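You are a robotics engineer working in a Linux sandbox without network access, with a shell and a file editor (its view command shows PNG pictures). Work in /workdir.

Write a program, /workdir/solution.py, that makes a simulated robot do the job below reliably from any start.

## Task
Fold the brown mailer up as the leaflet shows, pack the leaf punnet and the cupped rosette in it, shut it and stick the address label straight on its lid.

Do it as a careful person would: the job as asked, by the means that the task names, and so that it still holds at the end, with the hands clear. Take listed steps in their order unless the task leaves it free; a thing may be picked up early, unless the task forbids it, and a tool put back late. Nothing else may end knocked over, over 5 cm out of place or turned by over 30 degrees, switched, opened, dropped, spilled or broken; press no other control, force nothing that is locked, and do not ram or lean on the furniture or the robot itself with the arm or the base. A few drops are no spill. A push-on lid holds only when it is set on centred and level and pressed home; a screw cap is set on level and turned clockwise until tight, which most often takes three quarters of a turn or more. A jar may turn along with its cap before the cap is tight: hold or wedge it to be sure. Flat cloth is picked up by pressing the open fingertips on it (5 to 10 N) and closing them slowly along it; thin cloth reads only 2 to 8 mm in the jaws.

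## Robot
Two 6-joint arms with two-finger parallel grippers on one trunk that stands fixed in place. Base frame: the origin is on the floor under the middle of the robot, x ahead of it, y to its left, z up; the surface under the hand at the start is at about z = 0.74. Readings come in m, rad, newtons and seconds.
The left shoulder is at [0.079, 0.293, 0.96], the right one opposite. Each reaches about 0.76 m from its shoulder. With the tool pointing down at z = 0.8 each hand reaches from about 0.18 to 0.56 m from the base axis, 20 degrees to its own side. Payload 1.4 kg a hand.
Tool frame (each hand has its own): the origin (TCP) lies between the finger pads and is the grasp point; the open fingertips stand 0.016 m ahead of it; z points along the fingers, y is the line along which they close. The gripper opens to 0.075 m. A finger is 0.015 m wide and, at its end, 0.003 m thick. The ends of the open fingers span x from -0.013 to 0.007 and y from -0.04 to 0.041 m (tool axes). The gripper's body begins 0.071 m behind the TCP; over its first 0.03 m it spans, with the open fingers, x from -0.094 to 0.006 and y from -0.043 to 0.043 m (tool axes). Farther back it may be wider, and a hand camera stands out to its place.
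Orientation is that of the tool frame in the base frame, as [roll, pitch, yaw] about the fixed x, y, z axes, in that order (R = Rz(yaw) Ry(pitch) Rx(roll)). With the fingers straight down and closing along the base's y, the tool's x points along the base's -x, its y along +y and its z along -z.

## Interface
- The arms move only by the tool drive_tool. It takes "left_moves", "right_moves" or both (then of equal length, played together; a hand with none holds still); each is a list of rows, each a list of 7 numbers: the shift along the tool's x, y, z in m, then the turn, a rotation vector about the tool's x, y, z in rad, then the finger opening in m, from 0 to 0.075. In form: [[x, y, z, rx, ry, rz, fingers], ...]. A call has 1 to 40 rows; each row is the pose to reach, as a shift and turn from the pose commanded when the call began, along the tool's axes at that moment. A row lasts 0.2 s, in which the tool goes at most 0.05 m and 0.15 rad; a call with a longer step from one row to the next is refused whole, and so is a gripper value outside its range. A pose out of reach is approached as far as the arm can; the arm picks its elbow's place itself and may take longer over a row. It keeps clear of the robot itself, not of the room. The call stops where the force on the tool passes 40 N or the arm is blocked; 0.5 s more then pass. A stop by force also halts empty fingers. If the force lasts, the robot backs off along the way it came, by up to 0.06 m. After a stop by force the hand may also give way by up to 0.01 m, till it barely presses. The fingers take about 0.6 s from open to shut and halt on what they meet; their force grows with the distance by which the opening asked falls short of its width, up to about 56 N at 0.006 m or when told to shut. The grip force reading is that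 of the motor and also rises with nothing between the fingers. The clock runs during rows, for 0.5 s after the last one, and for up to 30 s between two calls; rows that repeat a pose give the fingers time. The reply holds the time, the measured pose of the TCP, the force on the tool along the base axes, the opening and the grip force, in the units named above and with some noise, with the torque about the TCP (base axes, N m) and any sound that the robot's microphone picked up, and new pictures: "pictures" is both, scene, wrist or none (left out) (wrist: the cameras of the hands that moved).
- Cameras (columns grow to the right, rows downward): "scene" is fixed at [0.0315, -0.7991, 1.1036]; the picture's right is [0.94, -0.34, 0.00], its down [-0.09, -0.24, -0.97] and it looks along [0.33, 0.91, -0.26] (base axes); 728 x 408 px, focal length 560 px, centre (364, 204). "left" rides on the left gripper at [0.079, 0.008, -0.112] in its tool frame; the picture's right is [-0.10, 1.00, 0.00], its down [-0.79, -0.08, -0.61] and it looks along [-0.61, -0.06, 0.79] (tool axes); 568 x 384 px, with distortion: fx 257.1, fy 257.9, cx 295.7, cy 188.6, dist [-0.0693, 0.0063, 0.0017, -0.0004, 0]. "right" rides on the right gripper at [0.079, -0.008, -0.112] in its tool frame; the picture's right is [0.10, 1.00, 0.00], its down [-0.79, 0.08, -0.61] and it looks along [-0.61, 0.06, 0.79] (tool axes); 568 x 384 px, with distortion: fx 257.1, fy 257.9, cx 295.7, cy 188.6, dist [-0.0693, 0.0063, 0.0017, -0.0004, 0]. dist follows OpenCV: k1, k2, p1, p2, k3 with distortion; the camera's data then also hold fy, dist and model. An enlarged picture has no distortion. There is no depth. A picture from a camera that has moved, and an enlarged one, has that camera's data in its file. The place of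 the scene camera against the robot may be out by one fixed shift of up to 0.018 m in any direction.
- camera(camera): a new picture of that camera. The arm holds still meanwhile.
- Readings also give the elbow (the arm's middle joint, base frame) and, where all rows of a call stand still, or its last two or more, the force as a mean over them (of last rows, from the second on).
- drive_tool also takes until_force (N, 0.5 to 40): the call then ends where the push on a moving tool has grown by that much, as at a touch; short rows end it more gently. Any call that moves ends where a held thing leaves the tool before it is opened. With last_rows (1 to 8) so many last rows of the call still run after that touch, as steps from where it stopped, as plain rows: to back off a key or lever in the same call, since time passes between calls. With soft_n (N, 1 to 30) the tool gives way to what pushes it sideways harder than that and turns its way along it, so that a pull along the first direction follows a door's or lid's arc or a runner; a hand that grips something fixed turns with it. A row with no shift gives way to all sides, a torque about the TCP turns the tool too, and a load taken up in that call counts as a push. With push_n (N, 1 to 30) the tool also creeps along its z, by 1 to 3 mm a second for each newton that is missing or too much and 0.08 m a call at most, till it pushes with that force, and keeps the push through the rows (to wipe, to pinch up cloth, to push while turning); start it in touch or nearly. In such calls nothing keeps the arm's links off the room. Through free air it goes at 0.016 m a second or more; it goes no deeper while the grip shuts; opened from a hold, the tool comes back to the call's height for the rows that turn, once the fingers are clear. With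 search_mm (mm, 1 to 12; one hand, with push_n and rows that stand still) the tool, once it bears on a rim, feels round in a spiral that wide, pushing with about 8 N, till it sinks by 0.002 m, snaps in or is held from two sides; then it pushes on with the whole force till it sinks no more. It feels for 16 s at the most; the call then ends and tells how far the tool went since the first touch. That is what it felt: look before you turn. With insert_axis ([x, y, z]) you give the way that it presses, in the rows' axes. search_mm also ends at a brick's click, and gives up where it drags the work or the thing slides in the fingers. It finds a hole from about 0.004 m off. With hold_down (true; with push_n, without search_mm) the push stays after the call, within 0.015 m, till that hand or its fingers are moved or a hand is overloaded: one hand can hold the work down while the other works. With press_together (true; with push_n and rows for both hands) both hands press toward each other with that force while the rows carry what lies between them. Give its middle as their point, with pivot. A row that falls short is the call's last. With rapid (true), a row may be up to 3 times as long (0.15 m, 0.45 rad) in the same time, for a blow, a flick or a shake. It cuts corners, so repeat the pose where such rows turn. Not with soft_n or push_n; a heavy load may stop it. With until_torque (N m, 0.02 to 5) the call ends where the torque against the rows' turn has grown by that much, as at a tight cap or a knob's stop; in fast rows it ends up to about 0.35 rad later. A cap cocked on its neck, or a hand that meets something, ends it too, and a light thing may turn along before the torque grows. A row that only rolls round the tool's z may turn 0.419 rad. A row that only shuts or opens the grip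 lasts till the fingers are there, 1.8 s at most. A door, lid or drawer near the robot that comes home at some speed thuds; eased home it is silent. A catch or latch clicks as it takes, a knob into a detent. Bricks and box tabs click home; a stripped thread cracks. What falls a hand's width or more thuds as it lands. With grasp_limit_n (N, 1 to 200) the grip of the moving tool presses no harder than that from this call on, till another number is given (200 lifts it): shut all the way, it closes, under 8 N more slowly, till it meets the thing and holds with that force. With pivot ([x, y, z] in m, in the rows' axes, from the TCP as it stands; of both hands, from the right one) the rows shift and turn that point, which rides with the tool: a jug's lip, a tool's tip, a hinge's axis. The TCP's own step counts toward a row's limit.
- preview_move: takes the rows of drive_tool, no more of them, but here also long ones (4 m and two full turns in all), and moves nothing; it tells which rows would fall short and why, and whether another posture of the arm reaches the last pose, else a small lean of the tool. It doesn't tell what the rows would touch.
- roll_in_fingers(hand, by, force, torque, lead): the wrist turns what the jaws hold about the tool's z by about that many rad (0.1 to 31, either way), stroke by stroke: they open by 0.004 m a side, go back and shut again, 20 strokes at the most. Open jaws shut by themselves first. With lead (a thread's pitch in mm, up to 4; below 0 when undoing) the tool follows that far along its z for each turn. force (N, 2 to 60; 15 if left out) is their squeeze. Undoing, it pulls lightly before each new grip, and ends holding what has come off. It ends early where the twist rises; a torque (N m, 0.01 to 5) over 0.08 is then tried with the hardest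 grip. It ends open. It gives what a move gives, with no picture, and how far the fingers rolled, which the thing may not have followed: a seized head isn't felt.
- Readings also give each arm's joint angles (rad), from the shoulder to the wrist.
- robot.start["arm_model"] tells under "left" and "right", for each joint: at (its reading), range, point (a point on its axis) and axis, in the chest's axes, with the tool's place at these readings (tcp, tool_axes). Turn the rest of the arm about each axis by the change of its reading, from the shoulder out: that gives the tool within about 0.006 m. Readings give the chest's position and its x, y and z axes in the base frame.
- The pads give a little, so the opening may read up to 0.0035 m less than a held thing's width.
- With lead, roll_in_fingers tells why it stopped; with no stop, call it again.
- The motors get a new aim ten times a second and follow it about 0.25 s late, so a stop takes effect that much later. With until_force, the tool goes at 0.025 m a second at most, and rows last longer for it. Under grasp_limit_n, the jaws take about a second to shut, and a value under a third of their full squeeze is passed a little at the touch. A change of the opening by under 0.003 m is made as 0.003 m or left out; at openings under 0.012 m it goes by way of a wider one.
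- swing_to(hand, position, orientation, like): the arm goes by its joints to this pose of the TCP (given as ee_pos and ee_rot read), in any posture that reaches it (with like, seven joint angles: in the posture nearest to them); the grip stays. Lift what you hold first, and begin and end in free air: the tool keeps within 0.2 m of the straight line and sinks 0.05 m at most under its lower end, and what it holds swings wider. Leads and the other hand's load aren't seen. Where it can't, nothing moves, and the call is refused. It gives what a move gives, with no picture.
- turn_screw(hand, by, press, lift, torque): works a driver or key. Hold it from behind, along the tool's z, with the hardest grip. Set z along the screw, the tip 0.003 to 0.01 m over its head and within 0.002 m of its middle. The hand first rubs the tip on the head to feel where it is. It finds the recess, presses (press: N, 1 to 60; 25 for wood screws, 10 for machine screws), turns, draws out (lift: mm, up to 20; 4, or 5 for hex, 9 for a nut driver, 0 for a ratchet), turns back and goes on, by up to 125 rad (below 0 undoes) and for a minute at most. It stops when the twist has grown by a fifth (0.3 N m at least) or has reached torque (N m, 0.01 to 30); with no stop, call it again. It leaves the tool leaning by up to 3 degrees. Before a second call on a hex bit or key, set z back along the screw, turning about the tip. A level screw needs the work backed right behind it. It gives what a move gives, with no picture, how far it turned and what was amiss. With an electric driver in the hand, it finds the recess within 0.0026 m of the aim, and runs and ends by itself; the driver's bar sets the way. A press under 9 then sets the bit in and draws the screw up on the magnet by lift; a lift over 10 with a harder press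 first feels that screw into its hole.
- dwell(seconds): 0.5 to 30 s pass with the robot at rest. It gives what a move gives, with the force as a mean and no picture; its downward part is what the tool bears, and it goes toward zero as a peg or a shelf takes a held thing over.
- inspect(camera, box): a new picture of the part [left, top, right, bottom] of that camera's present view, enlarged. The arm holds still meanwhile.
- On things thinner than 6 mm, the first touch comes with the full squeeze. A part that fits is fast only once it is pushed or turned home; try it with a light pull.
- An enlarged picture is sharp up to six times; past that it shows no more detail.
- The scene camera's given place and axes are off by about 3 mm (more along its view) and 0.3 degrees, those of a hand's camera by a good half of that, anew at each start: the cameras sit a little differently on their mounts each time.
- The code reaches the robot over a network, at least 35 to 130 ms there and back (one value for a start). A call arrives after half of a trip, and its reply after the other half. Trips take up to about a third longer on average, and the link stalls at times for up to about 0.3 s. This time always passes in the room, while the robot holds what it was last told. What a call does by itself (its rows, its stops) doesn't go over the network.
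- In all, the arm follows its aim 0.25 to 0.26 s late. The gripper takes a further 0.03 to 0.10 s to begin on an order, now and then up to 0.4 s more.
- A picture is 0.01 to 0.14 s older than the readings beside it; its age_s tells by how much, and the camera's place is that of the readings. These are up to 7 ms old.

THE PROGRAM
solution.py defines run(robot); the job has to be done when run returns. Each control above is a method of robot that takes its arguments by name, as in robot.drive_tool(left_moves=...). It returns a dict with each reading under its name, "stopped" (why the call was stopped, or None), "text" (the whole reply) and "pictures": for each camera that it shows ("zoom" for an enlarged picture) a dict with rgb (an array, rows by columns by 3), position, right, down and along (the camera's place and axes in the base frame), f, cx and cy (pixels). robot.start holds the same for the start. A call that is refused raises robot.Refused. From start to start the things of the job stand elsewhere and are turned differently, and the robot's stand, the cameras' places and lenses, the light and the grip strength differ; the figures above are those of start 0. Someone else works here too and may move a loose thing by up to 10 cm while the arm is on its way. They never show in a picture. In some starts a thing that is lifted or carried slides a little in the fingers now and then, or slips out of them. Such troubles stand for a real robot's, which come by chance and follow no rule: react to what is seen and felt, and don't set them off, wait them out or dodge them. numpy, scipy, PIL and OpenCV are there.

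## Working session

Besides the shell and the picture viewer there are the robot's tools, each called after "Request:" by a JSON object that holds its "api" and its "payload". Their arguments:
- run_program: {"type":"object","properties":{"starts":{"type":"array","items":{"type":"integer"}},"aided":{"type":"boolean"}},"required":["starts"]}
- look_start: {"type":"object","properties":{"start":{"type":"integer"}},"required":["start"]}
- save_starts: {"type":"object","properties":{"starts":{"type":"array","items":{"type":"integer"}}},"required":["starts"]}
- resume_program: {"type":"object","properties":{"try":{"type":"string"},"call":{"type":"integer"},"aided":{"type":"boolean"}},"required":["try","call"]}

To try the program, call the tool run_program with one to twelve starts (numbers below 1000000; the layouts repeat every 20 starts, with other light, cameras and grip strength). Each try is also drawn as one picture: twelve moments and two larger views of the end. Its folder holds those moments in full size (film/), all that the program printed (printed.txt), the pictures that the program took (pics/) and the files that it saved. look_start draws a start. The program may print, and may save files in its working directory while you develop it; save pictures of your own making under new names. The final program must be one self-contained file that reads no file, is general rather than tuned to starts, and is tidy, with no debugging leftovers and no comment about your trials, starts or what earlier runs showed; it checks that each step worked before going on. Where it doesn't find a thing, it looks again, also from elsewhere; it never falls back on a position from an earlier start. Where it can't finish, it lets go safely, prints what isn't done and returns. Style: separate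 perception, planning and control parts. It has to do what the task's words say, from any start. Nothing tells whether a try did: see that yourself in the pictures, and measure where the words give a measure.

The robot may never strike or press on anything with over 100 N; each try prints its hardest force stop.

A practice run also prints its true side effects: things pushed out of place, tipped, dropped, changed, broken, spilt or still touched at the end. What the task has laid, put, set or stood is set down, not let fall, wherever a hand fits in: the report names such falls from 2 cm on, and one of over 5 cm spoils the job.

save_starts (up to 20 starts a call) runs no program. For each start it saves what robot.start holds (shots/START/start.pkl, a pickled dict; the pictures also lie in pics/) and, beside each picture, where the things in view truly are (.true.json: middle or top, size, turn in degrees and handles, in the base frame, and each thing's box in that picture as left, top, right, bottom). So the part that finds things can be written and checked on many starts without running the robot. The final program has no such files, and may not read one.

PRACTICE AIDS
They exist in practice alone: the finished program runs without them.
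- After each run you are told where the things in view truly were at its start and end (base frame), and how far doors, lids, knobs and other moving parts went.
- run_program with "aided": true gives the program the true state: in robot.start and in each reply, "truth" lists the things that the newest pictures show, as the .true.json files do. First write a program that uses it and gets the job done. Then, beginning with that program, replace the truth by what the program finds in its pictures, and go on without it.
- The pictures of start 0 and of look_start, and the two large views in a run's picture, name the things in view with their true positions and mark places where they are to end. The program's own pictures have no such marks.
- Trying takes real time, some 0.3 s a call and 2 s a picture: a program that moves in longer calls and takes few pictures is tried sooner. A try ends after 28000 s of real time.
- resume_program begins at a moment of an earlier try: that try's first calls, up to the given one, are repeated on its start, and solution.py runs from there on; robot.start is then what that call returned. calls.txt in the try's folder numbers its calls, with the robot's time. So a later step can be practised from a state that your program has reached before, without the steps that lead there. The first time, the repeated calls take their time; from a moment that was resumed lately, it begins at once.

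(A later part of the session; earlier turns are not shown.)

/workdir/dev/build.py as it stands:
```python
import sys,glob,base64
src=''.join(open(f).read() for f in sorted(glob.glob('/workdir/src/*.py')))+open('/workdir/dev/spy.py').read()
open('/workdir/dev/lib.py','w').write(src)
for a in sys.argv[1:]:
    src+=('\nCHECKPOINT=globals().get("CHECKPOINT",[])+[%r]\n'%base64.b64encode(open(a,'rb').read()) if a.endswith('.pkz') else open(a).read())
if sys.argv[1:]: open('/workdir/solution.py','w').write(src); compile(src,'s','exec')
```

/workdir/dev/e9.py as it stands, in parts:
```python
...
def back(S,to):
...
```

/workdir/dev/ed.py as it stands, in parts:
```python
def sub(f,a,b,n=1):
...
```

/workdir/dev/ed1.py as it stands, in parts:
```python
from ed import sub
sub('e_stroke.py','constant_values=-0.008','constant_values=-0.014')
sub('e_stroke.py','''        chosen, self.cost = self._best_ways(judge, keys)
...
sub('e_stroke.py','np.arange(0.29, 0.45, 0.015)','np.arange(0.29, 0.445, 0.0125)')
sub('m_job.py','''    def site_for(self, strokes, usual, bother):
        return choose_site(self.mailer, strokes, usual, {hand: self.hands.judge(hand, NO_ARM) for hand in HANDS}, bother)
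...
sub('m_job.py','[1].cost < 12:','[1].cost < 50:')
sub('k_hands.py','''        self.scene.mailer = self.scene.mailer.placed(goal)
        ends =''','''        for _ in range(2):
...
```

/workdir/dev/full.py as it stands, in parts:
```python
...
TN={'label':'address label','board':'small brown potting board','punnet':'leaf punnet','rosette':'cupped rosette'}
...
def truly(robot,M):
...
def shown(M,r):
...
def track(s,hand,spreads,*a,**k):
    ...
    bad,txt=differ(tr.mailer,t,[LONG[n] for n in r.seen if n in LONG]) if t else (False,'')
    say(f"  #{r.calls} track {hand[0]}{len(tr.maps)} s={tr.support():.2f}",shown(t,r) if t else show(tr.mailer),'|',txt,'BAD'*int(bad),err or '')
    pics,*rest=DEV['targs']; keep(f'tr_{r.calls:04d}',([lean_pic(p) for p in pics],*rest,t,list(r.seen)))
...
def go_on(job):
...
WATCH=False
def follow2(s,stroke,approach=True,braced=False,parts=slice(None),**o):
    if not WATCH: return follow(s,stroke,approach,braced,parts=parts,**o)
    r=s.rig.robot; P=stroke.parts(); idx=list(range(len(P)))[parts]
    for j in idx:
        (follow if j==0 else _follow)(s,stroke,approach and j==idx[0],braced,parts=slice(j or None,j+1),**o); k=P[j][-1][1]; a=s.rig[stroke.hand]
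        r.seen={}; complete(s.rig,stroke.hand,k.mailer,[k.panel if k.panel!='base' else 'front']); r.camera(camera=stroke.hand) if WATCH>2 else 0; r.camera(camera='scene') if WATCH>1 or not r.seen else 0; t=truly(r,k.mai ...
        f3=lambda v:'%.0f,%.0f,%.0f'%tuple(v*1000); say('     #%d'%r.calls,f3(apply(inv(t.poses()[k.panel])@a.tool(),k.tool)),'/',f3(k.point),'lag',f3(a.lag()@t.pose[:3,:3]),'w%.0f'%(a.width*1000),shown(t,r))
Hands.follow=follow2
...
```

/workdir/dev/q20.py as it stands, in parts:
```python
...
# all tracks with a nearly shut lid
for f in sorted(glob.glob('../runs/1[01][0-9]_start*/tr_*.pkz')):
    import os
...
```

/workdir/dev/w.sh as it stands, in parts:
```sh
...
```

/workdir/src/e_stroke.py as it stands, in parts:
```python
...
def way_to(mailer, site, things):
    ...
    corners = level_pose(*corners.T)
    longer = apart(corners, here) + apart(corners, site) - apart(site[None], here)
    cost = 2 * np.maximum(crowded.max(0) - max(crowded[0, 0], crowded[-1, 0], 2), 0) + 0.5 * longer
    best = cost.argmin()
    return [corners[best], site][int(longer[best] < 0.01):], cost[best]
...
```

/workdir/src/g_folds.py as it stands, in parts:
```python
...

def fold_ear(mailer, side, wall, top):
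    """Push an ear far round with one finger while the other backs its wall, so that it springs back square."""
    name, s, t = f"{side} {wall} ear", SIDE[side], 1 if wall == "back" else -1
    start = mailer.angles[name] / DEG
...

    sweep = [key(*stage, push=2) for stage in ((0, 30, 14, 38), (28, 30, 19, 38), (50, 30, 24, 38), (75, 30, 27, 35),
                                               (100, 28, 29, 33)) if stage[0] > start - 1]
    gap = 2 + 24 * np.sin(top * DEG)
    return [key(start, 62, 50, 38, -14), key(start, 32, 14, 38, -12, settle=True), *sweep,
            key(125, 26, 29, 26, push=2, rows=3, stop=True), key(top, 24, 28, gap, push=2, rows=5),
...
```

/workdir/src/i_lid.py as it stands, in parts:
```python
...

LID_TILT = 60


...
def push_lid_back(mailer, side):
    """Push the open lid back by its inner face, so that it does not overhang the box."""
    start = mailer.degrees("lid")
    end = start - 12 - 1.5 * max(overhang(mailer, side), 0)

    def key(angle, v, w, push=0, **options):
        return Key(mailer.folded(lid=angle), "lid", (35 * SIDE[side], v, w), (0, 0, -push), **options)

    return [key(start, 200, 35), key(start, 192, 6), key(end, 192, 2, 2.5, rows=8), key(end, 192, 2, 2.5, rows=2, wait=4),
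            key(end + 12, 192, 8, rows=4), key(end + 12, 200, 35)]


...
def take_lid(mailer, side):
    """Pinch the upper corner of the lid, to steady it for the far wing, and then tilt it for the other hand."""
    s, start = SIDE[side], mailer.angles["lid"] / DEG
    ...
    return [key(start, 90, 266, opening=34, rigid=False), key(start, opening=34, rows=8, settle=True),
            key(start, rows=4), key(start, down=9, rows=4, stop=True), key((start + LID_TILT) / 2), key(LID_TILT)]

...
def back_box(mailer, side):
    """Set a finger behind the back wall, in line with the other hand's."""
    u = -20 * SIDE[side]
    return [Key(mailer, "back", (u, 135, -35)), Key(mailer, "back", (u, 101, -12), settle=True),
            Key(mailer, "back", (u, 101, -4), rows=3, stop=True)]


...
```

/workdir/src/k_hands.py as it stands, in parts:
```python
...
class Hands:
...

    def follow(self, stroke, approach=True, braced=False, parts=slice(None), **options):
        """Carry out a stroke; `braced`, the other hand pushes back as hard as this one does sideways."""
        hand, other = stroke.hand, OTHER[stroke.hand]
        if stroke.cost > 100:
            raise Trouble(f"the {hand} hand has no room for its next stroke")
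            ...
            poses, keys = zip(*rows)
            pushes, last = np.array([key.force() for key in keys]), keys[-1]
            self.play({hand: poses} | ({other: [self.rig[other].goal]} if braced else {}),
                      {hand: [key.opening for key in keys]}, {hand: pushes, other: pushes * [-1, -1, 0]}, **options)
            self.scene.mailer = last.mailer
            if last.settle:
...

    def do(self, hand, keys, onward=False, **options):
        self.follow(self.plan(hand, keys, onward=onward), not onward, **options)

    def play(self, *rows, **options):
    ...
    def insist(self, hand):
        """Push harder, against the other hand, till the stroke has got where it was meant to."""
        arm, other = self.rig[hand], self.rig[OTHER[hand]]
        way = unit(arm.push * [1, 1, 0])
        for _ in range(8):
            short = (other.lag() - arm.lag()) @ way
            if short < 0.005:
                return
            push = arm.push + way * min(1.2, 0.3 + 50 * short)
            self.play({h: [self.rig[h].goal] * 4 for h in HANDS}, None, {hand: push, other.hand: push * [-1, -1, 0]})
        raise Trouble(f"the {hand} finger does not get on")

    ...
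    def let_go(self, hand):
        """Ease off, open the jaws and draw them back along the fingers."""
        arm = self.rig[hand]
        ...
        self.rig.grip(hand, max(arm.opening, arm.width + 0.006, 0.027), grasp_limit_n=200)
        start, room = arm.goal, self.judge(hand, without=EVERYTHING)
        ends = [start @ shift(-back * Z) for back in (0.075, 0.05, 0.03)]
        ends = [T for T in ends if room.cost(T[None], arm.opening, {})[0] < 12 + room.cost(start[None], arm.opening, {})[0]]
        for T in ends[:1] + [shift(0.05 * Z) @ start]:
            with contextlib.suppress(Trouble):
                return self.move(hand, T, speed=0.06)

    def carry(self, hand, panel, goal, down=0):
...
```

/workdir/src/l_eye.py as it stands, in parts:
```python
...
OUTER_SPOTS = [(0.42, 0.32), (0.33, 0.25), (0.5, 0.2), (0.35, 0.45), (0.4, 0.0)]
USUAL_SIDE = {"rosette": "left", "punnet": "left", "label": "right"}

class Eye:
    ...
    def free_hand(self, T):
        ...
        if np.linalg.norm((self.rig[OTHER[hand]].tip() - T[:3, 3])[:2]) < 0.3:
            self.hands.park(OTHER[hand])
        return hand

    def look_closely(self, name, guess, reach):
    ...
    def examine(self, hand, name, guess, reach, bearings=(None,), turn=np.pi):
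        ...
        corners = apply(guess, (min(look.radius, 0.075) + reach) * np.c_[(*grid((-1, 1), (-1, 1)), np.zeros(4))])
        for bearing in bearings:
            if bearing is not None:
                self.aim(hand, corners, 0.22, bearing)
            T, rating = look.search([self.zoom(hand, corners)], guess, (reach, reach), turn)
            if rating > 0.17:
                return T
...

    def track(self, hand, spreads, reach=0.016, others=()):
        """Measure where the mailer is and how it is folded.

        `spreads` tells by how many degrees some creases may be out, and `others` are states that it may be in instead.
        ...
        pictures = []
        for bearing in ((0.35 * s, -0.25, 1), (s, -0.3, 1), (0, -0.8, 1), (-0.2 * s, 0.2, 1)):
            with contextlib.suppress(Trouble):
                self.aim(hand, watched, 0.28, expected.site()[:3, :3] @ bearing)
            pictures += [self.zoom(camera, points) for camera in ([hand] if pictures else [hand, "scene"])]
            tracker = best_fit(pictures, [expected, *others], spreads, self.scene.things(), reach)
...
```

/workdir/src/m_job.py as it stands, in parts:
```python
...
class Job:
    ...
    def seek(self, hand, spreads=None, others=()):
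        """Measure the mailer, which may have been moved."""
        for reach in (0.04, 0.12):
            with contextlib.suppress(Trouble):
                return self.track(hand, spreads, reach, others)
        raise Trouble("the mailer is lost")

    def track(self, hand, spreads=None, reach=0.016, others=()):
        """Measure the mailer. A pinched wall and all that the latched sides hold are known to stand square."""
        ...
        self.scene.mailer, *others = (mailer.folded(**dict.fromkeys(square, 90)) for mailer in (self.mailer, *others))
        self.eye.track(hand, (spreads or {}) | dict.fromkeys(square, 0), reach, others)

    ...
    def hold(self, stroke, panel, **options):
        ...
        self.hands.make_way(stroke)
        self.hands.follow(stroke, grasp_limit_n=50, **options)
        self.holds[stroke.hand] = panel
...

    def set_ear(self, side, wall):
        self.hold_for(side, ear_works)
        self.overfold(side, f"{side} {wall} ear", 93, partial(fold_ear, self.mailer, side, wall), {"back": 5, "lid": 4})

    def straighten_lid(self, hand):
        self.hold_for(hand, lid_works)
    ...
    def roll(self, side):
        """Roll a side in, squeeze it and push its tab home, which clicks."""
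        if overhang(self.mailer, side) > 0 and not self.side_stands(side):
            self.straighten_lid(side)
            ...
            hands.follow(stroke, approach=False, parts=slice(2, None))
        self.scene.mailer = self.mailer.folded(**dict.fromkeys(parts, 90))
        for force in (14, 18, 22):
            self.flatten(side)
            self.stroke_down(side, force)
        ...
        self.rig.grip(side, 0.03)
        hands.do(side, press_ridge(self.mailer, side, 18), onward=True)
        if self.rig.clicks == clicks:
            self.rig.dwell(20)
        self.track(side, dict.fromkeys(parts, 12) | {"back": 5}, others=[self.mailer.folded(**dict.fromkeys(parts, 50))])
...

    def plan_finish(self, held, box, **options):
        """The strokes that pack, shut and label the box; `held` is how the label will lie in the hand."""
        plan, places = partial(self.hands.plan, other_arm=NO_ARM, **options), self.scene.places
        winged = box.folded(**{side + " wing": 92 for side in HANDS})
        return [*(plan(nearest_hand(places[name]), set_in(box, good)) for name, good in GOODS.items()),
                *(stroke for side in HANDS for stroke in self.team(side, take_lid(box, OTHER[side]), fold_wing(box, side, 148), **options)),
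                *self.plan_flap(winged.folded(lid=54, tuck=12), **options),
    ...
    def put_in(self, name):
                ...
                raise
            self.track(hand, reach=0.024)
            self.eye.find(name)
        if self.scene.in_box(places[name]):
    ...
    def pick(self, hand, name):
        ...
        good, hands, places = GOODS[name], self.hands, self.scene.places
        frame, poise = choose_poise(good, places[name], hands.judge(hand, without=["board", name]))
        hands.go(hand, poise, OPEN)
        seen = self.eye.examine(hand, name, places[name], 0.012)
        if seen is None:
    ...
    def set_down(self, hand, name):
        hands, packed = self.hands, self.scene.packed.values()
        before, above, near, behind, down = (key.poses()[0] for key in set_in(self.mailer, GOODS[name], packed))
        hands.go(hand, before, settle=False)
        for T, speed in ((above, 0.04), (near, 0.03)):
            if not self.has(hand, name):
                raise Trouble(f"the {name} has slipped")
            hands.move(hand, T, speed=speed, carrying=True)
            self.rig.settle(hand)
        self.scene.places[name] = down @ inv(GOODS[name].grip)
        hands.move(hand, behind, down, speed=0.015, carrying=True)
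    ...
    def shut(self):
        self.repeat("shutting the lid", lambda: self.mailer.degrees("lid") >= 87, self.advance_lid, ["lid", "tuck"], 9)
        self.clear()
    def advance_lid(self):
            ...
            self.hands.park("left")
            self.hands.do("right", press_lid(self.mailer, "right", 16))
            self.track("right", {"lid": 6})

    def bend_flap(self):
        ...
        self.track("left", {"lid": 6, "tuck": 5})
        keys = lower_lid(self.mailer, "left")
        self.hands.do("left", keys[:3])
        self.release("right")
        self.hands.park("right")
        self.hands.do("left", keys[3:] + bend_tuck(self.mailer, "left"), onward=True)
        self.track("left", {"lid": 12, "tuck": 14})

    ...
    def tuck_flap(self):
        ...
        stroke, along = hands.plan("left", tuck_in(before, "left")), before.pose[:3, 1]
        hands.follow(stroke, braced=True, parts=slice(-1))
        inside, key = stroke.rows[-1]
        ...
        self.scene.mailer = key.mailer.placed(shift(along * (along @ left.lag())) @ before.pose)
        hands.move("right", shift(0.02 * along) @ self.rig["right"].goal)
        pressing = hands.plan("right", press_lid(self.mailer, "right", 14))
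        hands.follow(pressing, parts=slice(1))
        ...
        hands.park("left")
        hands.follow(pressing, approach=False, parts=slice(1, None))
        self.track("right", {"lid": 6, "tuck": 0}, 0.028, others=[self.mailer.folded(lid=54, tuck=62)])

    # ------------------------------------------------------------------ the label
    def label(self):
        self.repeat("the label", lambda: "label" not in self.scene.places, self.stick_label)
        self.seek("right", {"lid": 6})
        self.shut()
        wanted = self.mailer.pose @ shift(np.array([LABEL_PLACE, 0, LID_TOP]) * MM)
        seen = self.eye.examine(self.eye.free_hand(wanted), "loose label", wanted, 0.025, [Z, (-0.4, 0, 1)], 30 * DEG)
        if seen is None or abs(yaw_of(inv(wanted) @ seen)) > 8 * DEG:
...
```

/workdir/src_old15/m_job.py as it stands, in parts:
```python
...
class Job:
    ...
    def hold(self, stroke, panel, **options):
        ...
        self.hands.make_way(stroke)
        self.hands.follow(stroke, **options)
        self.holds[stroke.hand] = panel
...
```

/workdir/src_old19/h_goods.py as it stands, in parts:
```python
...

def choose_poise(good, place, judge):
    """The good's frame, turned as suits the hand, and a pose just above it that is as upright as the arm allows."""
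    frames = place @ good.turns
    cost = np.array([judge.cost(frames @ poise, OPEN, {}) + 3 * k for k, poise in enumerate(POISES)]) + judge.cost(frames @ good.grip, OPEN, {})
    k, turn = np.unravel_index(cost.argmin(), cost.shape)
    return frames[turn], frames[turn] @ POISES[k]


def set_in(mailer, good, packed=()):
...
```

```bash
cd /workdir/dev && python3 - <<'EOF'
from ed import sub
# 1 full pinch
sub('m_job.py','self.hands.follow(stroke, grasp_limit_n=50, **options)','self.hands.follow(stroke, **options)')
# 2 ear radii on a free back wall
sub('g_folds.py','''    sweep = [key(*stage, push=2) for stage in ((0, 30, 14, 38), (28, 30, 19, 38), (50, 30, 24, 38), (75, 30, 27, 35),
                                               (100, 28, 29, 33)) if stage[0] > start - 1]
    gap = 2 + 24 * np.sin(top * DEG)
    return [key(start, 62, 50, 38, -14), key(start, 32, 14, 38, -12, settle=True), *sweep,''',
'''    radii, openings = (30, 30, 30, 30, 28), (38, 38, 38, 35, 33)
    if wall == "back" and back_is_free(mailer):
        radii, openings = (37, 39, 38, 35, 31), (38, 38, 38, 39, 36)
    sweep = [key(*stage, push=2) for stage in zip((0, 28, 50, 75, 100), radii, (14, 19, 24, 27, 29), openings) if stage[0] > start - 1]
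    gap = 2 + 24 * np.sin(top * DEG)
    return [key(start, 62, 50, 38, -14), key(start, max(radii[0], 32), 14, 38, -12, settle=True), *sweep,''')
sub('g_folds.py','''def fold_ear(mailer, side, wall, top):
    """Push an ear far round with one finger while the other backs its wall, so that it springs back square."""
''','''def back_is_free(mailer):
    """Whether no side stands yet, which would brace the back wall."""
    return all(mailer.degrees(side + " outer") < 78 for side in HANDS)


def fold_ear(mailer, side, wall, top):
    """Push an ear far round with one finger while the other backs its wall, so that it springs back square.

    A free wall tips over unless the ear is pushed near its end.
    """
''')
# 3 lid back
sub('i_lid.py','''    """Push the open lid back by its inner face, so that it does not overhang the box."""
    start = mailer.degrees("lid")
    end = start - 12 - 1.5 * max(overhang(mailer, side), 0)

    def key(angle, v, w, push=0, **options):
        return Key(mailer.folded(lid=angle), "lid", (35 * SIDE[side], v, w), (0, 0, -push), **options)

    return [key(start, 200, 35), key(start, 192, 6), key(end, 192, 2, 2.5, rows=8), key(end, 192, 2, 2.5, rows=2, wait=4),
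            key(end + 12, 192, 8, rows=4), key(end + 12, 200, 35)]
''','''    """Push the open lid back by its inner face, so that it does not overhang the box. A free back wall gives way first."""
    crease, spring, share, force = ("back", 4, 0.42, 0.6) if back_is_free(mailer) else ("lid", 12, 1.5, 2.5)
    start = mailer.degrees(crease)
    rest = start - share * max(overhang(mailer, side), 0)

    def key(angle, v, w, push=0, **options):
        return Key(mailer.folded(**{crease: angle}), "lid", (35 * SIDE[side], v, w), (0, 0, -push), **options)

    return [key(start, 200, 35), key(start, 192, 6), key(rest - spring, 192, 2, force, rows=8),
            key(rest - spring, 192, 2, force, rows=2, wait=4), key(rest, 192, 8, rows=4), key(rest, 200, 35)]
''')
sub('m_job.py','''    def set_ear(self, side, wall):
        self.hold_for(side, ear_works)
''','''    def set_ear(self, side, wall):
        if self.mailer.degrees("back") > 96:
            self.straighten_lid(side)
        self.hold_for(side, ear_works)
''')
sub('m_job.py','''if overhang(self.mailer, side) > 0 and not self.side_stands(side):''','''if overhang(self.mailer, side) > 4 * back_is_free(self.mailer) and not self.side_stands(side):''')
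# 4 exit from the lid
sub('i_lid.py','''    """Pinch the upper corner of the lid, to steady it for the far wing, and then tilt it for the other hand."""''',
'''    """Pinch the upper corner of the lid, to steady it for the far wing; then tilt it for the other hand, and leave it."""''')
sub('i_lid.py','''key((start + LID_TILT) / 2), key(LID_TILT)]''','''key((start + LID_TILT) / 2), key(LID_TILT),
            key(LID_TILT, 82, 247, opening=27)]''')
sub('k_hands.py','''        """Ease off, open the jaws and draw them back along the fingers."""''','''        """Ease off, open the jaws and draw them back in the plane of their pads, along the fingers if the arm can."""''')
sub('k_hands.py','''        start, room = arm.goal, self.judge(hand, without=EVERYTHING)
        ends = [start @ shift(-back * Z) for back in (0.075, 0.05, 0.03)]
        ends = [T for T in ends if room.cost(T[None], arm.opening, {})[0] < 12 + room.cost(start[None], arm.opening, {})[0]]
        for T in ends[:1] + [shift(0.05 * Z) @ start]:
            with contextlib.suppress(Trouble):
                return self.move(hand, T, speed=0.06)
''','''        back, slant = grid((0.075, 0.055, 0.035), np.arange(-45, 46, 15) * DEG)
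        ends = arm.goal @ shift(-back[:, None] * rot_y(slant)[:, :, 2])
        cost = self.judge(hand, without=EVERYTHING).cost(ends, arm.opening, {}) + np.abs(slant) / (1.5 * DEG) - 500 * back
        with contextlib.suppress(Trouble):
            self.move(hand, ends[np.argmin(cost + 200 * (ends[:, 2, 3] < arm.goal[2, 3]))], speed=0.06)
''')
sub('m_job.py','''        for reach in (0.04, 0.12):
            with contextlib.suppress(Trouble):
                return self.track(hand, spreads, reach, others)
''','''        turned = [self.mailer.placed(self.mailer.site() @ level_pose(0, 0, 0, by * DEG)) for by in (45, -45)]
        for reach, more in ((0.04, []), (0.12, []), (0.12, turned)):
            with contextlib.suppress(Trouble):
                return self.track(hand, spreads, reach, [*more, *others])
''')
sub('m_job.py','''        keys = lower_lid(self.mailer, "left")
        self.hands.do("left", keys[:3])
        self.release("right")
        self.hands.park("right")
        self.hands.do("left", keys[3:] + bend_tuck(self.mailer, "left"), onward=True)
''','''        self.hands.do("left", lower_lid(self.mailer, "left")[:3])
        self.release("right")
        self.track("right", {"lid": 5})
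        self.hands.park("right")
        if abs(apply(inv(self.mailer.poses()["lid"]), self.rig["left"].tip()) - np.array([-20, 173, 0]) * MM).max() > 0.015:
            raise Trouble("the lid has got away from the finger")
        self.hands.do("left", lower_lid(self.mailer, "left")[3:] + bend_tuck(self.mailer, "left"), onward=True)
''')
# 5 ease the holder
sub('m_job.py','''        self.scene.mailer = self.mailer.folded(**dict.fromkeys(parts, 90))
        for force in (14, 18, 22):''','''        self.scene.mailer = self.mailer.folded(**dict.fromkeys(parts, 90))
        hands.press(OTHER[side], HOLD_FORCE / 2)
        for force in (14, 18, 22):''')
sub('m_job.py','''        hands.do(side, press_ridge(self.mailer, side, 18), onward=True)
''','''        hands.do(side, press_ridge(self.mailer, side, 18), onward=True)
        hands.press(OTHER[side], HOLD_FORCE)
''')
# 7 goods
sub('h_goods.py','''def choose_poise(good, place, judge):
    """The good's frame, turned as suits the hand, and a pose just above it that is as upright as the arm allows."""
    frames = place @ good.turns
    cost = np.array([judge.cost(frames @ poise, OPEN, {}) + 3 * k for k, poise in enumerate(POISES)]) + judge.cost(frames @ good.grip, OPEN, {})
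    k, turn = np.unravel_index(cost.argmin(), cost.shape)
    return frames[turn], frames[turn] @ POISES[k]
''','''def choose_poise(good, place, judge):
    """The good's frame, turned as suits the hand; a pose just above it that is as upright as the arm allows; their cost."""
    frames = place @ good.turns
    cost = np.array([judge.cost(frames @ poise, OPEN, {}) + 3 * k for k, poise in enumerate(POISES)])
    cost += sum(judge.cost(shift(height * Z) @ frames @ good.grip, OPEN, {}) for height in (0, 0.06))
    k, turn = np.unravel_index(cost.argmin(), cost.shape)
    return frames[turn], frames[turn] @ POISES[k], cost.min()
''')
sub('m_job.py','''        frame, poise = choose_poise(good, places[name], hands.judge(hand, without=["board", name]))
        hands.go(hand, poise, OPEN)
''','''        frame, poise, _ = self.plan_pick(name, self.mailer)
        hands.go(hand, poise, OPEN)
''')
sub('m_job.py','''    def plan_finish(self, held, box, **options):
        """The strokes that pack, shut and label the box; `held` is how the label will lie in the hand."""
        plan, places = partial(self.hands.plan, other_arm=NO_ARM, **options), self.scene.places
        winged = box.folded(**{side + " wing": 92 for side in HANDS})
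        return [*(plan(nearest_hand(places[name]), set_in(box, good)) for name, good in GOODS.items()),
                *(stroke''','''    def plan_pick(self, name, box):
        place = self.scene.places[name]
        obstacles = self.scene.things(["board", name]) | box.boxes()
        return choose_poise(GOODS[name], place, Judge(self.rig[nearest_hand(place)], obstacles, NO_ARM))

    def plan_finish(self, held, box, **options):
        """The strokes that pack, shut and label the box; `held` is how the label will lie in the hand."""
        plan, places = partial(self.hands.plan, other_arm=NO_ARM, **options), self.scene.places
        winged = box.folded(**{side + " wing": 92 for side in HANDS})
        packing = [plan(nearest_hand(places[name]), set_in(box, good)) for name, good in GOODS.items()]
        for stroke, name in zip(packing, GOODS):
            stroke.cost += self.plan_pick(name, box)[2]
        return [*packing,
                *(stroke''')
sub('m_job.py','''        hands, packed = self.hands, self.scene.packed.values()
        before, above, near, behind, down = (key.poses()[0] for key in set_in(self.mailer, GOODS[name], packed))
        hands.go(hand, before, settle=False)
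        for T, speed in ((above, 0.04), (near, 0.03)):
            if not self.has(hand, name):
                raise Trouble(f"the {name} has slipped")
            hands.move(hand, T, speed=speed, carrying=True)
            self.rig.settle(hand)
''','''        def way():
            return [key.poses()[0] for key in set_in(self.mailer, GOODS[name], self.scene.packed.values())]

        hands = self.hands
        hands.go(hand, way()[0], settle=False)
        self.track(hand, reach=0.028, bearings=[None])
        before, above, near, behind, down = way()
        for T, speed in ((above, 0.04), (near, 0.03)):
            if not self.has(hand, name):
                raise Trouble(f"the {name} has slipped")
            hands.move(hand, T, speed=speed, carrying=True)
            if np.linalg.norm(self.rig[hand].lag()) > 0.012:
                hands.move(hand, above, carrying=True)
                raise Trouble(f"the {name} does not go into the box")
            self.rig.settle(hand)
''')
sub('m_job.py','''            self.track(hand, reach=0.024)
            self.eye.find(name)''','''            self.seek(hand)
            self.eye.find(name)''')
sub('m_job.py','''            self.hands.park(OTHER[hand])
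            self.track(hand)
            grasp = self.pick(hand, name)''','''            self.hands.park(OTHER[hand])
            self.seek(hand)
            grasp = self.pick(hand, name)''')
sub('m_job.py','''    def track(self, hand, spreads=None, reach=0.016, others=()):''','''    def track(self, hand, spreads=None, reach=0.016, others=(), **options):''')
sub('m_job.py','''dict.fromkeys(square, 0), reach, others)''','''dict.fromkeys(square, 0), reach, others, **options)''')
sub('l_eye.py','''    def track(self, hand, spreads, reach=0.016, others=()):
        """Measure where the mailer is and how it is folded.
''','''    def track(self, hand, spreads, reach, others, bearings=TRACKING_BEARINGS):
        """Measure where the mailer is and how it is folded, from as many bearings as it takes (None: from where the hand is).
''')
sub('l_eye.py','''        for bearing in ((0.35 * s, -0.25, 1), (s, -0.3, 1), (0, -0.8, 1), (-0.2 * s, 0.2, 1)):
            with contextlib.suppress(Trouble):
                self.aim(hand, watched, 0.28, expected.site()[:3, :3] @ bearing)
''','''        for bearing in bearings:
            with contextlib.suppress(Trouble):
                if bearing is not None:
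                    self.aim(hand, watched, 0.28, expected.site()[:3, :3] @ np.multiply(bearing, (s, 1, 1)))
''')
sub('l_eye.py','''USUAL_SIDE = {''','''TRACKING_BEARINGS = [(0.35, -0.25, 1), (1, -0.3, 1), (0, -0.8, 1), (-0.2, 0.2, 1)]
USUAL_SIDE = {''')
# 8 way_to
sub('e_stroke.py','''    longer = apart(corners, here) + apart(corners, site) - apart(site[None], here)
    cost = 2 * np.maximum(crowded.max(0) - max(crowded[0, 0], crowded[-1, 0], 2), 0) + 0.5 * longer
''','''    legs = np.array([apart(corners, here), apart(corners, site)])
    longer = legs.sum(0) - apart(site[None], here)
    brushing = (np.maximum(crowded[1:] - max(crowded[-1, 0], 2), 0).reshape(2, 6, -1).mean(1) * legs).sum(0)
    cost = 2 * np.maximum(crowded.max(0) - max(crowded[0, 0], crowded[-1, 0], 2), 0) + 0.3 * brushing + 0.5 * longer
''')
# 9 shut by touch
sub('m_job.py','''lambda: self.mailer.degrees("lid") >= 87, self.advance_lid''','''lambda: self.mailer.degrees("lid") >= LID_SHUT, self.advance_lid''')
sub('i_lid.py','''LID_TILT = 60
''','''LID_TILT, LID_SHUT = 60, 85
''')
sub('m_job.py','''            self.hands.do("right", press_lid(self.mailer, "right", 16))
            self.track("right", {"lid": 6})
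''','''            self.press_home(self.hands.plan("right", press_lid(self.mailer, "right", 16)), 0)

    def press_home(self, stroke, part):
        """Press the lid, from that part of the stroke on. Among the rim's edges its last degrees are better felt than seen."""
        self.hands.follow(stroke, approach=not part, parts=slice(part, -1))
        felt = 90 - max(self.rig["right"].lag()[2], 0) / 0.07 / DEG
        self.hands.follow(stroke, approach=False, parts=slice(-1, None))
        self.track("right", {"lid": 6, "tuck": 0}, 0.028, others=[self.mailer.folded(lid=54, tuck=62)])
        if self.mailer.degrees("lid") > 78:
            self.scene.mailer = self.mailer.folded(lid=felt, tuck=180 - felt)
''')
sub('m_job.py','''        hands.follow(pressing, approach=False, parts=slice(1, None))
        self.track("right", {"lid": 6, "tuck": 0}, 0.028, others=[self.mailer.folded(lid=54, tuck=62)])
''','''        self.press_home(pressing, 1)
''')
sub('m_job.py','''        self.seek("right", {"lid": 6})
        self.shut()
''','''        self.seek("right", {"lid": 6})
        self.scene.mailer = self.mailer.folded(lid=min(self.mailer.degrees("lid"), LID_SHUT - 1))
        self.shut()
''')
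EOF
python3 build.py; cat fake.py | head -80; cat dry.sh
```

```text
# offline dry run: a robot that goes exactly where it is told, eyes replaced by the expected state
import sys,pickle,json,os; os.makedirs('/tmp/fake',exist_ok=True)
exec(open('/workdir/dev/lib.py').read()); exec(open('/workdir/dev/full.py').read()); os.chdir('/tmp/fake')
def truth_of(n):
    T={}
    for c in('scene','left','right'):
        for t in json.load(open(f'/workdir/shots/{n}/pics/000_{c}.true.json'))['things']: T[t['name']]=t
    return T
class Fake:
    Refused=RuntimeError
    def __init__(s,n):
        s.start=pickle.load(open(f'/workdir/shots/{n}/start.pkl','rb')); s.T={h:read_pose(s.start,h) for h in HANDS}; s.w={h:.075 for h in HANDS}; s.t=0; s.block=0
    def reply(s):
        r={'text':'heard: click'*(s.block==.009),'stopped':None,'time':s.t}
        for h in HANDS: r|={h+'_ee_pos':s.T[h][:3,3],h+'_ee_rot':Rotation.from_matrix(s.T[h][:3,:3]).as_euler('xyz'),h+'_grip_width':max(s.w[h],s.block,.0025),h+'_contact_force':[0,0,0]}
        return r
    def drive_tool(s,grasp_limit_n=None,**k):
        if grasp_limit_n: s.block=.05*(grasp_limit_n<6)+.009*(grasp_limit_n in(9,45))
        for h in HANDS:
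            m=k.get(h+'_moves')
            if m: s.T[h]=s.T[h]@twist(np.array(m[-1][:6])); s.w[h]=m[-1][6]; n=len(m)
        s.t+=.2*n+.5; return s.reply()
    def dwell(s,seconds): s.t+=seconds; return s.reply()
def dry(n,places=None):
    global say
    job=begin(Fake(n)); T=truth_of(n); sc=job.scene; m=T['brown mailer']
    Rig.settle=lambda *a,**k:True; Hands.insist=lambda *a:0; Arm.learn=lambda s:0
    Arm.tool=lambda s:getattr(s,'goal',forward(s.hand,s.joints))
    sc.mailer=Mailer(level_pose(*m['centre'][:2],.7415,m['yaw']*DEG)); sc.unexplored=set()
    sc.places=places(n,T)
    import glob
    for f in sorted(glob.glob(f'/workdir/runs/1*_start{n}/ck_00[5-9]?.pkz'))[::-1]:
        P=fetch(f)[1][1].places
        if len(P)==5: sc.places=P; print('real places',f); break
    def tr(s,hand,spreads,*a,**k):
        M=s.scene.mailer; s.aim(hand,borders(M)[0][borders_of(["base","front","back",*spreads])],.28,M.site()[:3,:3]@(0.35*SIDE[hand],-.25,1))
    Eye.track=tr; Eye.find=lambda s,name:nearest_hand(s.scene.places[name])
    Eye.examine=lambda s,hand,name,guess,reach,bearings=(None,),turn=0:(bearings[0] is None or s.aim(hand,apply(guess,.05*np.eye(3)[:2]),.22,bearings[0]),guess)[1]
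    if os.environ.get('L'): Job.fold_sides=lambda s,f=Job.fold_sides:(f(s),setattr(s.scene,'mailer',s.mailer.folded(lid=13)))
    for h in HANDS: job.hands.park(h,OPEN)
    DEV['stage']='raising the walls'; go_on(job)
def places(n,T):
    P={k:level_pose(*T[v]['centre'][:2],.815 if k=='label' else .752,T[v]['yaw']*DEG) for k,v in TN.items() if v in T}
    P.setdefault('label',level_pose(.4,-.42,.815,-np.pi/2)); P.setdefault('board',P['punnet']@shift([0,.05,0]))
    for k,v in(('punnet',-.05),('rosette',.05)): P.setdefault(k,P['board']@shift([0,v,0]))
    P['leaflet']=level_pose(.565 if n in(5,7,14,18) else .62,0,.74,-np.pi/2); return P
if __name__=='__main__':
    say=print; dry(int(sys.argv[1]),places)
#!/bin/bash
# dry runs: prints only the bad lines
cd /workdir/dev
printf '%s\n' "$@" | xargs -P2 -I{} sh -c 'OMP_NUM_THREADS=1 OPENBLAS_NUM_THREADS=1 python3 fake.py {} > /tmp/fake{}.txt 2>&1'
for n in "$@"; do echo "== $n: $(grep -E '^done|^FAILED' /tmp/fake$n.txt) $(tail -1 /tmp/fake$n.txt)"; grep -E "TROUBLE|cost ([3-9][0-9]|[0-9]{3,})\." /tmp/fake$n.txt | cut -c1-150 | head -5; done
```

```bash
cd /workdir/dev && cat > q22.py <<'EOF'
exec(open('lib.py').read()); 
import sys
def back2(mailer, side, roll, lean=45):
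    s = SIDE[side]
    ways = rot_z(s * np.arange(0, 41, 5) * DEG) @ rot_y(s * lean * DEG) @ rot_z(s*roll*np.pi / 2) @ DOWN
    h=75*np.sin(lean*DEG)+1
    def key(u,height, w, push=0, **options):
        return Key(mailer.folded(back=90), "back", (s*u, 49 + h + height, w), (0,-push,0), 75, ways, (0, roll*37.5, 0), **options)
    return [key(0,45,-35), key(-20,8,-12,settle=True), key(-20,0,-7,rows=3), key(-20,0,-7,16,rows=4,stop=True)]
for f in ['114_start34/ck_0711','114_start39/ck_0800']+[g[8:-4] for r in (23,33,35,37) for g in sorted(__import__('glob').glob(f'../runs/114_start{r}/ck_*'))[-3:-2]]:
    calls,(rig,scene,*_)=fetch('../runs/'+f+'.pkz'); H=Hands(rig,scene); M=scene.mailer
    print(f,show(M))
    S=H.plan('left',tuck_in(M,'left'),NO_ARM)
    for roll in(1,-1):
      for lean in (40,45,50):
        K=back2(M.folded(lid=36,tuck=110),'right',roll,lean)
        P=H.plan('right',K,swept([S])); T,k=P.rows[-1]
        z=T[:3,2]@M.pose[:3,:3]
        print('   ',roll,lean,'%.1f'%P.cost,'yaw %.0f'%(np.arctan2(-z[1],-z[0])/DEG),{n:round(float(c[0]),1) for n,c in H.judge('right',swept([S])).parts(T[None],k.span(),k.slabs(),k.strain()).items() if c[0]>.3})
EOF
python3 q22.py
```

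```text
114_start34/ck_0711 F=90 B=91 L=54 T=12 lw=93 rw=92 (374 -13 -0 -96.8)
    1 40 0.5 yaw 15 {}
    1 45 0.6 yaw 15 {}
    1 50 0.8 yaw 15 {}
    -1 40 615.7 yaw -0 {'joints': 126.3}
    -1 45 610.8 yaw -0 {'joints': 125.1}
    -1 50 602.8 yaw -0 {'joints': 123.0}
114_start39/ck_0800 F=90 B=91 L=55 T=10 lw=91 rw=95 (380 -58 -0 -98.2)
    1 40 0.5 yaw 14 {}
    1 45 0.6 yaw 15 {}
    1 50 0.8 yaw 15 {}
    -1 40 692.3 yaw -0 {'joints': 144.7}
    -1 45 689.0 yaw -0 {'joints': 143.7}
    -1 50 681.7 yaw -0 {'joints': 141.8}
114_start23/ck_0668 F=90 B=91 L=54 T=13 lw=89 rw=94 (400 -35 -0 -103.2)
    1 40 0.5 yaw 15 {}
    1 45 0.6 yaw 15 {}
    1 50 0.8 yaw 15 {}
    -1 40 623.7 yaw -0 {'joints': 128.3}
    -1 45 618.0 yaw -0 {'joints': 126.8}
    -1 50 609.1 yaw -0 {'joints': 124.6}
114_start33/ck_0723 F=90 B=91 L=54 T=11 lw=94 rw=94 (386 -11 0 -98.5)
    1 40 0.5 yaw 10 {}
    1 45 0.6 yaw 15 {}
    1 50 0.8 yaw 15 {}
    -1 40 620.1 yaw -0 {'joints': 127.5}
    -1 45 614.5 yaw -0 {'joints': 126.0}
    -1 50 605.8 yaw -0 {'joints': 123.8}
114_start35/ck_0683 F=90 B=90 L=55 T=12 lw=92 rw=94 (388 -48 0 -104.5)
    1 40 0.5 yaw 20 {}
    1 45 0.6 yaw 20 {}
    1 50 0.8 yaw 20 {}
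    -1 40 631.2 yaw -0 {'joints': 129.9}
    -1 45 625.7 yaw -0 {'joints': 128.5}
    -1 50 616.9 yaw -0 {'joints': 126.3}
114_start37/ck_0706 F=91 B=91 L=53 T=14 lw=92 rw=91 (399 -39 -1 -99.4)
    1 40 0.5 yaw 10 {}
    1 45 0.6 yaw 10 {}
    1 50 0.8 yaw 10 {}
    -1 40 668.6 yaw -0 {'joints': 139.1}
    -1 45 663.3 yaw -0 {'joints': 137.7}
    -1 50 654.1 yaw -0 {'joints': 135.4}
```

```bash
cd /workdir/dev && python3 - <<'EOF'
from ed import sub
sub('i_lid.py','''    """Set a finger behind the back wall, in line with the other hand's."""
    u = -20 * SIDE[side]
    return [Key(mailer, "back", (u, 135, -35)), Key(mailer, "back", (u, 101, -12), settle=True),
            Key(mailer, "back", (u, 101, -4), rows=3, stop=True)]
''','''    """Set a finger behind the back wall, in line with the other hand's. Its mate stands on the table, which makes a firm stop."""
    s = SIDE[side]
    ways = rot_z(s * np.arange(15, 36, 5) * DEG) @ rot_y(s * np.pi / 4) @ rot_z(s * np.pi / 2) @ DOWN

    def key(u, v, w, push=0, **options):
        return Key(mailer, "base", (s * u, v, w), (0, 0, -push), 75, ways, (0, 37.5, 0), **options)

    return [key(0, 85, 100), key(-20, 62, 62, settle=True), key(-20, 56, 54, rows=3), key(-20, 56, 54, 14, rows=4, stop=True)]
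''')
sub('k_hands.py','''    def follow(self, stroke, approach=True, braced=False, parts=slice(None), **options):
        """Carry out a stroke; `braced`, the other hand pushes back as hard as this one does sideways."""
        hand, other = stroke.hand, OTHER[stroke.hand]
''','''    def follow(self, stroke, approach=True, parts=slice(None)):
        """Carry out a stroke, or some parts of it."""
        hand = stroke.hand
''')
sub('k_hands.py','''            pushes, last = np.array([key.force() for key in keys]), keys[-1]
            self.play({hand: poses} | ({other: [self.rig[other].goal]} if braced else {}),
                      {hand: [key.opening for key in keys]}, {hand: pushes, other: pushes * [-1, -1, 0]}, **options)
''','''            last = keys[-1]
            self.play({hand: poses}, {hand: [key.opening for key in keys]}, {hand: [key.force() for key in keys]})
''')
sub('k_hands.py','''    def do(self, hand, keys, onward=False, **options):
        self.follow(self.plan(hand, keys, onward=onward), not onward, **options)
''','''    def do(self, hand, keys, onward=False):
        self.follow(self.plan(hand, keys, onward=onward), not onward)
''')
sub('k_hands.py','''        """Push harder, against the other hand, till the stroke has got where it was meant to."""
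        arm, other = self.rig[hand], self.rig[OTHER[hand]]
        way = unit(arm.push * [1, 1, 0])
        for _ in range(8):
            short = (other.lag() - arm.lag()) @ way
            if short < 0.005:
                return
            push = arm.push + way * min(1.2, 0.3 + 50 * short)
            self.play({h: [self.rig[h].goal] * 4 for h in HANDS}, None, {hand: push, other.hand: push * [-1, -1, 0]})
''','''        """Push harder, against the other hand, till the stroke has got where it was meant to."""
        arm, other = self.rig[hand], self.rig[OTHER[hand]]
        way = unit(arm.push * [1, 1, 0])
        for _ in range(8):
            short = (other.lag() - arm.lag()) @ way
            if short < 0.005:
                return
            self.play({hand: [arm.goal] * 4}, None, {hand: arm.push + way * min(1.2, 0.3 + 50 * short)})
''')
sub('m_job.py','hands.follow(stroke, braced=True, parts=slice(-1))','hands.follow(stroke, parts=slice(-1))')
sub('m_job.py','''        hands.move("right", shift(0.02 * along) @ self.rig["right"].goal)
''','''        hands.move("right", shift(0.02 * along + 0.01 * Z) @ self.rig["right"].goal)
''')
s=open('full.py').read()
s=s.replace("def follow2(s,stroke,approach=True,braced=False,parts=slice(None),**o):","def follow2(s,stroke,approach=True,parts=slice(None),**o):").replace("return follow(s,stroke,approach,braced,parts=parts,**o)","return follow(s,stroke,approach,parts=parts,**o)").replace("approach and j==idx[0],braced,parts","approach and j==idx[0],parts")
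s=s.replace("""'w%.0f'%(a.width*1000),shown(t,r))""","""'w%.0f'%(a.width*1000),shown(t,r),goods(r,t))""")
s=s.replace("def follow2(","""def goods(r,t):
    P={n[0]:apply(inv(t.pose)@DEV['O'],r.seen[TN[n]]['centre'])*1000 for n in GOODS if TN[n] in r.seen}
    return ' '.join('%s(%.0f,%.0f,%.0f)'%(n,*p) for n,p in P.items() if abs(p[0])<90)
def follow2(""")
s=s.replace("""txt,'BAD'*int(bad),err or '')""","""txt,'BAD'*int(bad),err or '',goods(r,t) if t else '')""")
open('full.py','w').write(s)
EOF
cat > r2.py <<'EOF'
USE_TRUTH=False; WATCH=3; STOP_AFTER='shutting the lid'
def peek(job,hand):
    r=job.rig.robot; r.seen={}; M=job.mailer
    job.eye.look_down_at(hand,apply(M.pose,[0.02,-0.02,0.02]),0.22,M.site()[:3,:3]@[0,-0.7,1])
    c=job.rig.camera(hand); at=np.clip(c.project(apply(M.pose,[0.025,-0.02,0.02])),[60,40],[500,340]); r.inspect(camera=hand,box=[int(x) for x in (*(at-[60,40]),*(at+[60,40]))])
    say('  peek',r.calls,goods(r,truly(r,M)))
def run(robot):
    job=begin(robot); peek(job,'left'); go_on(job)
EOF
python3 build.py && ./dry.sh 3 8
```

```text
== 3: done sticking the label on #376 end real 124 t=1187
== 8: done sticking the label on #355 end real 121 t=1128
```

```bash
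cd /workdir/dev && python3 build.py full.py r2.py ../runs/114_start34/ck_0711.pkz
```

```text
(no output)
```

Request:
{"api": "resume_program", "payload": {"try": "114_start34", "call": 711, "aided": true}}

```text
start 34: the program ran to its end; ended at 1967 s after 232 calls; force stops 1, the hardest at 40 N; side effects: none; picture: runs/115_start34/film.png
truly, at the start (base frame, m): brown mailer middle [0.237, 0.1, 0.741], turned -102.0 degrees; leaf punnet middle [0.42, 0.359, 0.76], turned 9.0 degrees; brown mailer inside top [0.241, 0.099, 0.743], turned -102.0 degrees; cupped rosette middle [0.405, 0.458, 0.763], turned 9.0 degrees; address label middle [0.33, -0.283, 0.815], turned -123.0 degrees; brown mailer right back ear middle [0.292, -0.016, 0.741], turned to 0.0 degrees (shut 90.0, open 0.0); brown mailer left inner wall middle [0.276, 0.279, 0.741], turned to -0.0 degrees (shut 90.0, open 0.0); brown mailer right outer wall middle [0.212, -0.013, 0.741], turned to -0.0 degrees (shut 90.0, open 0.0); brown mailer right wall top middle [0.205, -0.047, 0.741], turned to -0.0 degrees (shut 90.0, open 0.0); brown mailer left wall top middle [0.268, 0.246, 0.741], turned to -0.0 degrees (shut 90.0, open 0.0); brown mailer back wall middle [0.315, 0.083, 0.741], turned to -0.0 degrees (shut 90.0, open 0.0); brown mailer right lid wing middle [0.372, -0.027, 0.741], turned to 0.0 degrees (shut 90.0, open 0.0); brown mailer right inner wall middle [0.198, -0.08, 0.741], turned to -0.0 degrees (shut 90.0, open 0.0); brown mailer left outer wall middle [0.261, 0.212, 0.741], turned to -0.0 degrees (shut 90.0, open 0.0); brown mailer right front ear middle [0.138, 0.017, 0.741], turned to -0.0 degrees (shut 90.0, open 0.0); brown mailer lid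 middle [0.392, 0.066, 0.741], turned to -0.0 degrees (shut 90.0, open 0.0)
truly, at the end (base frame, m): brown mailer middle [0.385, -0.013, 0.741], turned -103.0 degrees; leaf punnet middle [0.374, -0.04, 0.751], turned -12.0 degrees; cupped rosette middle [0.398, 0.022, 0.754], turned 61.0 degrees; address label middle [0.33, -0.283, 0.815], turned -123.0 degrees; brown mailer lid middle [0.386, -0.014, 0.811], turned to 81.7 degrees (shut 90.0, open 0.0); brown mailer right wall top middle [0.367, -0.092, 0.805], turned to 89.4 degrees (shut 90.0, open 0.0); brown mailer tuck flap middle [0.34, -0.003, 0.789], turned to 97.0 degrees (shut 90.0, open 0.0); brown mailer right lid wing middle [0.367, -0.083, 0.788], turned to 91.8 degrees (shut 90.0, open 0.0); brown mailer front wall middle [0.337, -0.002, 0.773], turned to 89.3 degrees (shut 90.0, open 0.0); brown mailer right inner wall middle [0.368, -0.088, 0.774], turned to 89.9 degrees (shut 90.0, open 0.0); brown mailer right outer wall middle [0.366, -0.095, 0.773], turned to 89.6 degrees (shut 90.0, open 0.0); brown mailer left wall top middle [0.403, 0.065, 0.804], turned to 93.4 degrees (shut 90.0, open 0.0); brown mailer left lid wing middle [0.4, 0.056, 0.788], turned to 92.0 degrees (shut 90.0, open 0.0); brown mailer back wall middle [0.432, -0.024, 0.773], turned to 90.8 degrees (shut 90.0, open 0.0); brown mailer left front ear middle [0.376, 0.071, 0.772], turned to 89.4 degrees (shut 90.0, open 0.0); brown mailer left inner wall middle [0.402, 0.061, 0.773], turned to 85.9 degrees (shut 90.0, open 0.0)
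truly, parts that move: brown mailer right back ear turns from 90 (shut) to 0 (open) degrees: 0 at the start, -32.4 to 161.5 on the way, 89.4 at the end; brown mailer left inner wall turns from 90 (shut) to 0 (open) degrees: -0 at the start, -0 to 109.3 on the way, 85.9 at the end; brown mailer right outer wall turns from 90 (shut) to 0 (open) degrees: -0 at the start, -0.1 to 90.6 on the way, 89.6 at the end; brown mailer right wall top turns from 90 (shut) to 0 (open) degrees: -0 at the start, -0.7 to 90.8 on the way, 89.4 at the end; brown mailer left wall top turns from 90 (shut) to 0 (open) degrees: -0 at the start, -0.1 to 99.1 on the way, 93.4 at the end; brown mailer back wall turns from 90 (shut) to 0 (open) degrees: -0 at the start, -0 to 149.4 on the way, 90.8 at the end; brown mailer right lid wing turns from 90 (shut) to 0 (open) degrees: 0 at the start, 0 to 158.9 on the way, 91.8 at the end; brown mailer right inner wall turns from 90 (shut) to 0 (open) degrees: -0 at the start, -0.6 to 109.8 on the way, 89.9 at the end
FAILED in shutting the lid Trouble('shutting the lid did not work')
```

```bash
cd /workdir/dev; ./w.sh 115_start34 'peek' 34 190; cat ../runs/115_start34/printed.txt | cut -c1-200
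```

```text
peek 714 r(-35,4,12) p(28,-4,9)
#714 tuck_flap 
#715 right stroke on base cost 1.1 
#726 -22,63,62 / -20,62,62 lag -0,1,1 w75 L=54 T=12 lw=92 rw=92 (373 -14 0 -97.1) r(-35,4,12) p(28,-4,9)
#730 -20,58,53 / -20,56,54 lag 1,1,-0 w74 L=54 T=12 lw=92 rw=92 (372 -14 0 -96.7) r(-35,4,12) p(28,-5,9)
#730 left stroke on tuck cost 4.8 
#740 -22,264,-1 / -20,265,-2 lag -1,-1,-1 w0 L=54 T=12 lw=92 rw=92 (372 -14 0 -96.7) r(-35,4,12) p(29,-5,9)
#744 -25,264,-1 / -20,265,-2 lag -5,-3,-0 w0 L=64 T=24 lw=92 rw=92 (372 -13 1 -97.2) r(-36,5,13) p(28,-4,10)
#749 -24,273,-6 / -20,265,-2 lag -4,-0,-3 w0 L=53 T=69 lw=92 rw=92 (372 -13 2 -97.1) tilt u0 v2 r(-35,5,13) p(29,-5,10)
#753 -24,265,-2 / -20,265,-2 lag -2,5,1 w0 L=45 T=85 lw=92 rw=92 (374 -14 0 -96.1) r(-35,5,13) p(28,-5,10)
#757 -25,265,-1 / -20,265,-2 lag -3,-5,-1 w0 L=42 T=96 lw=92 rw=92 (374 -15 0 -96.1) r(-35,5,13) p(28,-5,10)
#762 -25,264,-2 / -20,265,-2 lag -1,1,-0 w0 L=40 T=121 lw=92 rw=92 (372 -15 2 -94.9) tilt u-0 v2 r(-35,5,13) p(28,-5,10)
#765 right stroke on lid cost 2.8 
#773 29,185,-3 / 32,182,-1 lag 0,5,5 w0 F=87 B?88 L=65 T=116 lw=92 rw=92 (375 -15 0 -95.5) r(-35,5,12) p(28,-4,9)
#779 34,181,-3 / 32,182,-2 lag 1,0,12 w0 L=82 T=97 lw=92 rw=92 (376 -15 0 -103.5) r(-37,5,12) p(28,-4,9)
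#784 34,181,-3 / 32,182,-2 lag 1,0,11 w0 L=82 T=97 lw=92 rw=92 (376 -15 0 -103.5) r(-37,5,12) p(28,-4,9)
#788 32,185,-27 / 32,182,-40 lag -1,-0,-2 w0 L=81 T=97 lw=92 rw=92 (376 -14 0 -103.5) r(-37,5,12) p(28,-5,9)
#791 r2 s=0.60 L=81 T=97 lw=92 rw=92 (376 -14 0 -103.5) | -0.8 1.1 0.5 0.4° L+5 T-8  r(-37,5,12) p(28,-5,9)
#791 right stroke on lid cost 0.1 
#798 32,183,-1 / 32,182,-2 lag 1,-2,9 w0 L=82 T=97 lw=92 rw=92 (376 -14 0 -103.5) r(-37,4,12) p(28,-5,9)
#803 32,183,-1 / 32,182,-2 lag 0,-2,9 w0 L=82 T=97 lw=92 rw=92 (376 -14 0 -103.5) r(-37,5,12) p(28,-5,9)
#807 31,187,-27 / 32,182,-40 lag -2,-1,-3 w0 L=81 T=97 lw=92 rw=92 (376 -14 0 -103.5) r(-37,5,12) p(28,-5,9)
#810 r2 s=0.59 L=81 T=97 lw=92 rw=92 (376 -14 0 -103.5) | -0.7 0.9 0.3 0.3° T-7   r(-37,4,12) p(28,-5,9)
#810 right stroke on lid cost 0.1 
#817 33,184,-1 / 32,182,-2 lag 1,-3,9 w0 L=82 T=97 lw=92 rw=92 (376 -14 0 -103.5) r(-37,5,12) p(28,-5,9)
#822 33,184,-1 / 32,182,-2 lag 1,-3,9 w0 L=82 T=97 lw=92 rw=92 (376 -14 0 -103.5) r(-37,5,12) p(28,-5,9)
#826 31,187,-27 / 32,182,-40 lag -1,-2,-3 w0 L=81 T=97 lw=92 rw=92 (376 -14 0 -103.5) r(-37,5,12) p(28,-5,9)
#829 r2 s=0.59 L=81 T=97 lw=92 rw=92 (376 -14 0 -103.5) | -0.6 0.9 0.2 0.3° T-7   r(-37,5,12) p(28,-5,9)
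#829 right stroke on lid cost 0.1 
#836 35,185,-1 / 32,182,-2 lag 3,-3,9 w0 L=82 T=97 lw=92 rw=92 (376 -14 0 -103.5) r(-37,5,12) p(28,-5,9)
#841 34,185,-1 / 32,182,-2 lag 2,-4,9 w0 L=82 T=97 lw=92 rw=92 (376 -14 0 -103.5) r(-37,5,12) p(28,-5,9)
#845 32,186,-27 / 32,182,-40 lag 0,-1,-3 w0 L=81 T=97 lw=92 rw=92 (376 -14 0 -103.5) r(-37,5,12) p(28,-5,9)
#848 r2 s=0.59 L=81 T=97 lw=92 rw=92 (376 -14 0 -103.5) | -0.8 1.0 0.2 0.3° T-7   r(-37,5,12) p(28,-5,9)
#848 right stroke on lid cost 0.1 
FAILED in shutting the lid Trouble('shutting the lid did not work')
```

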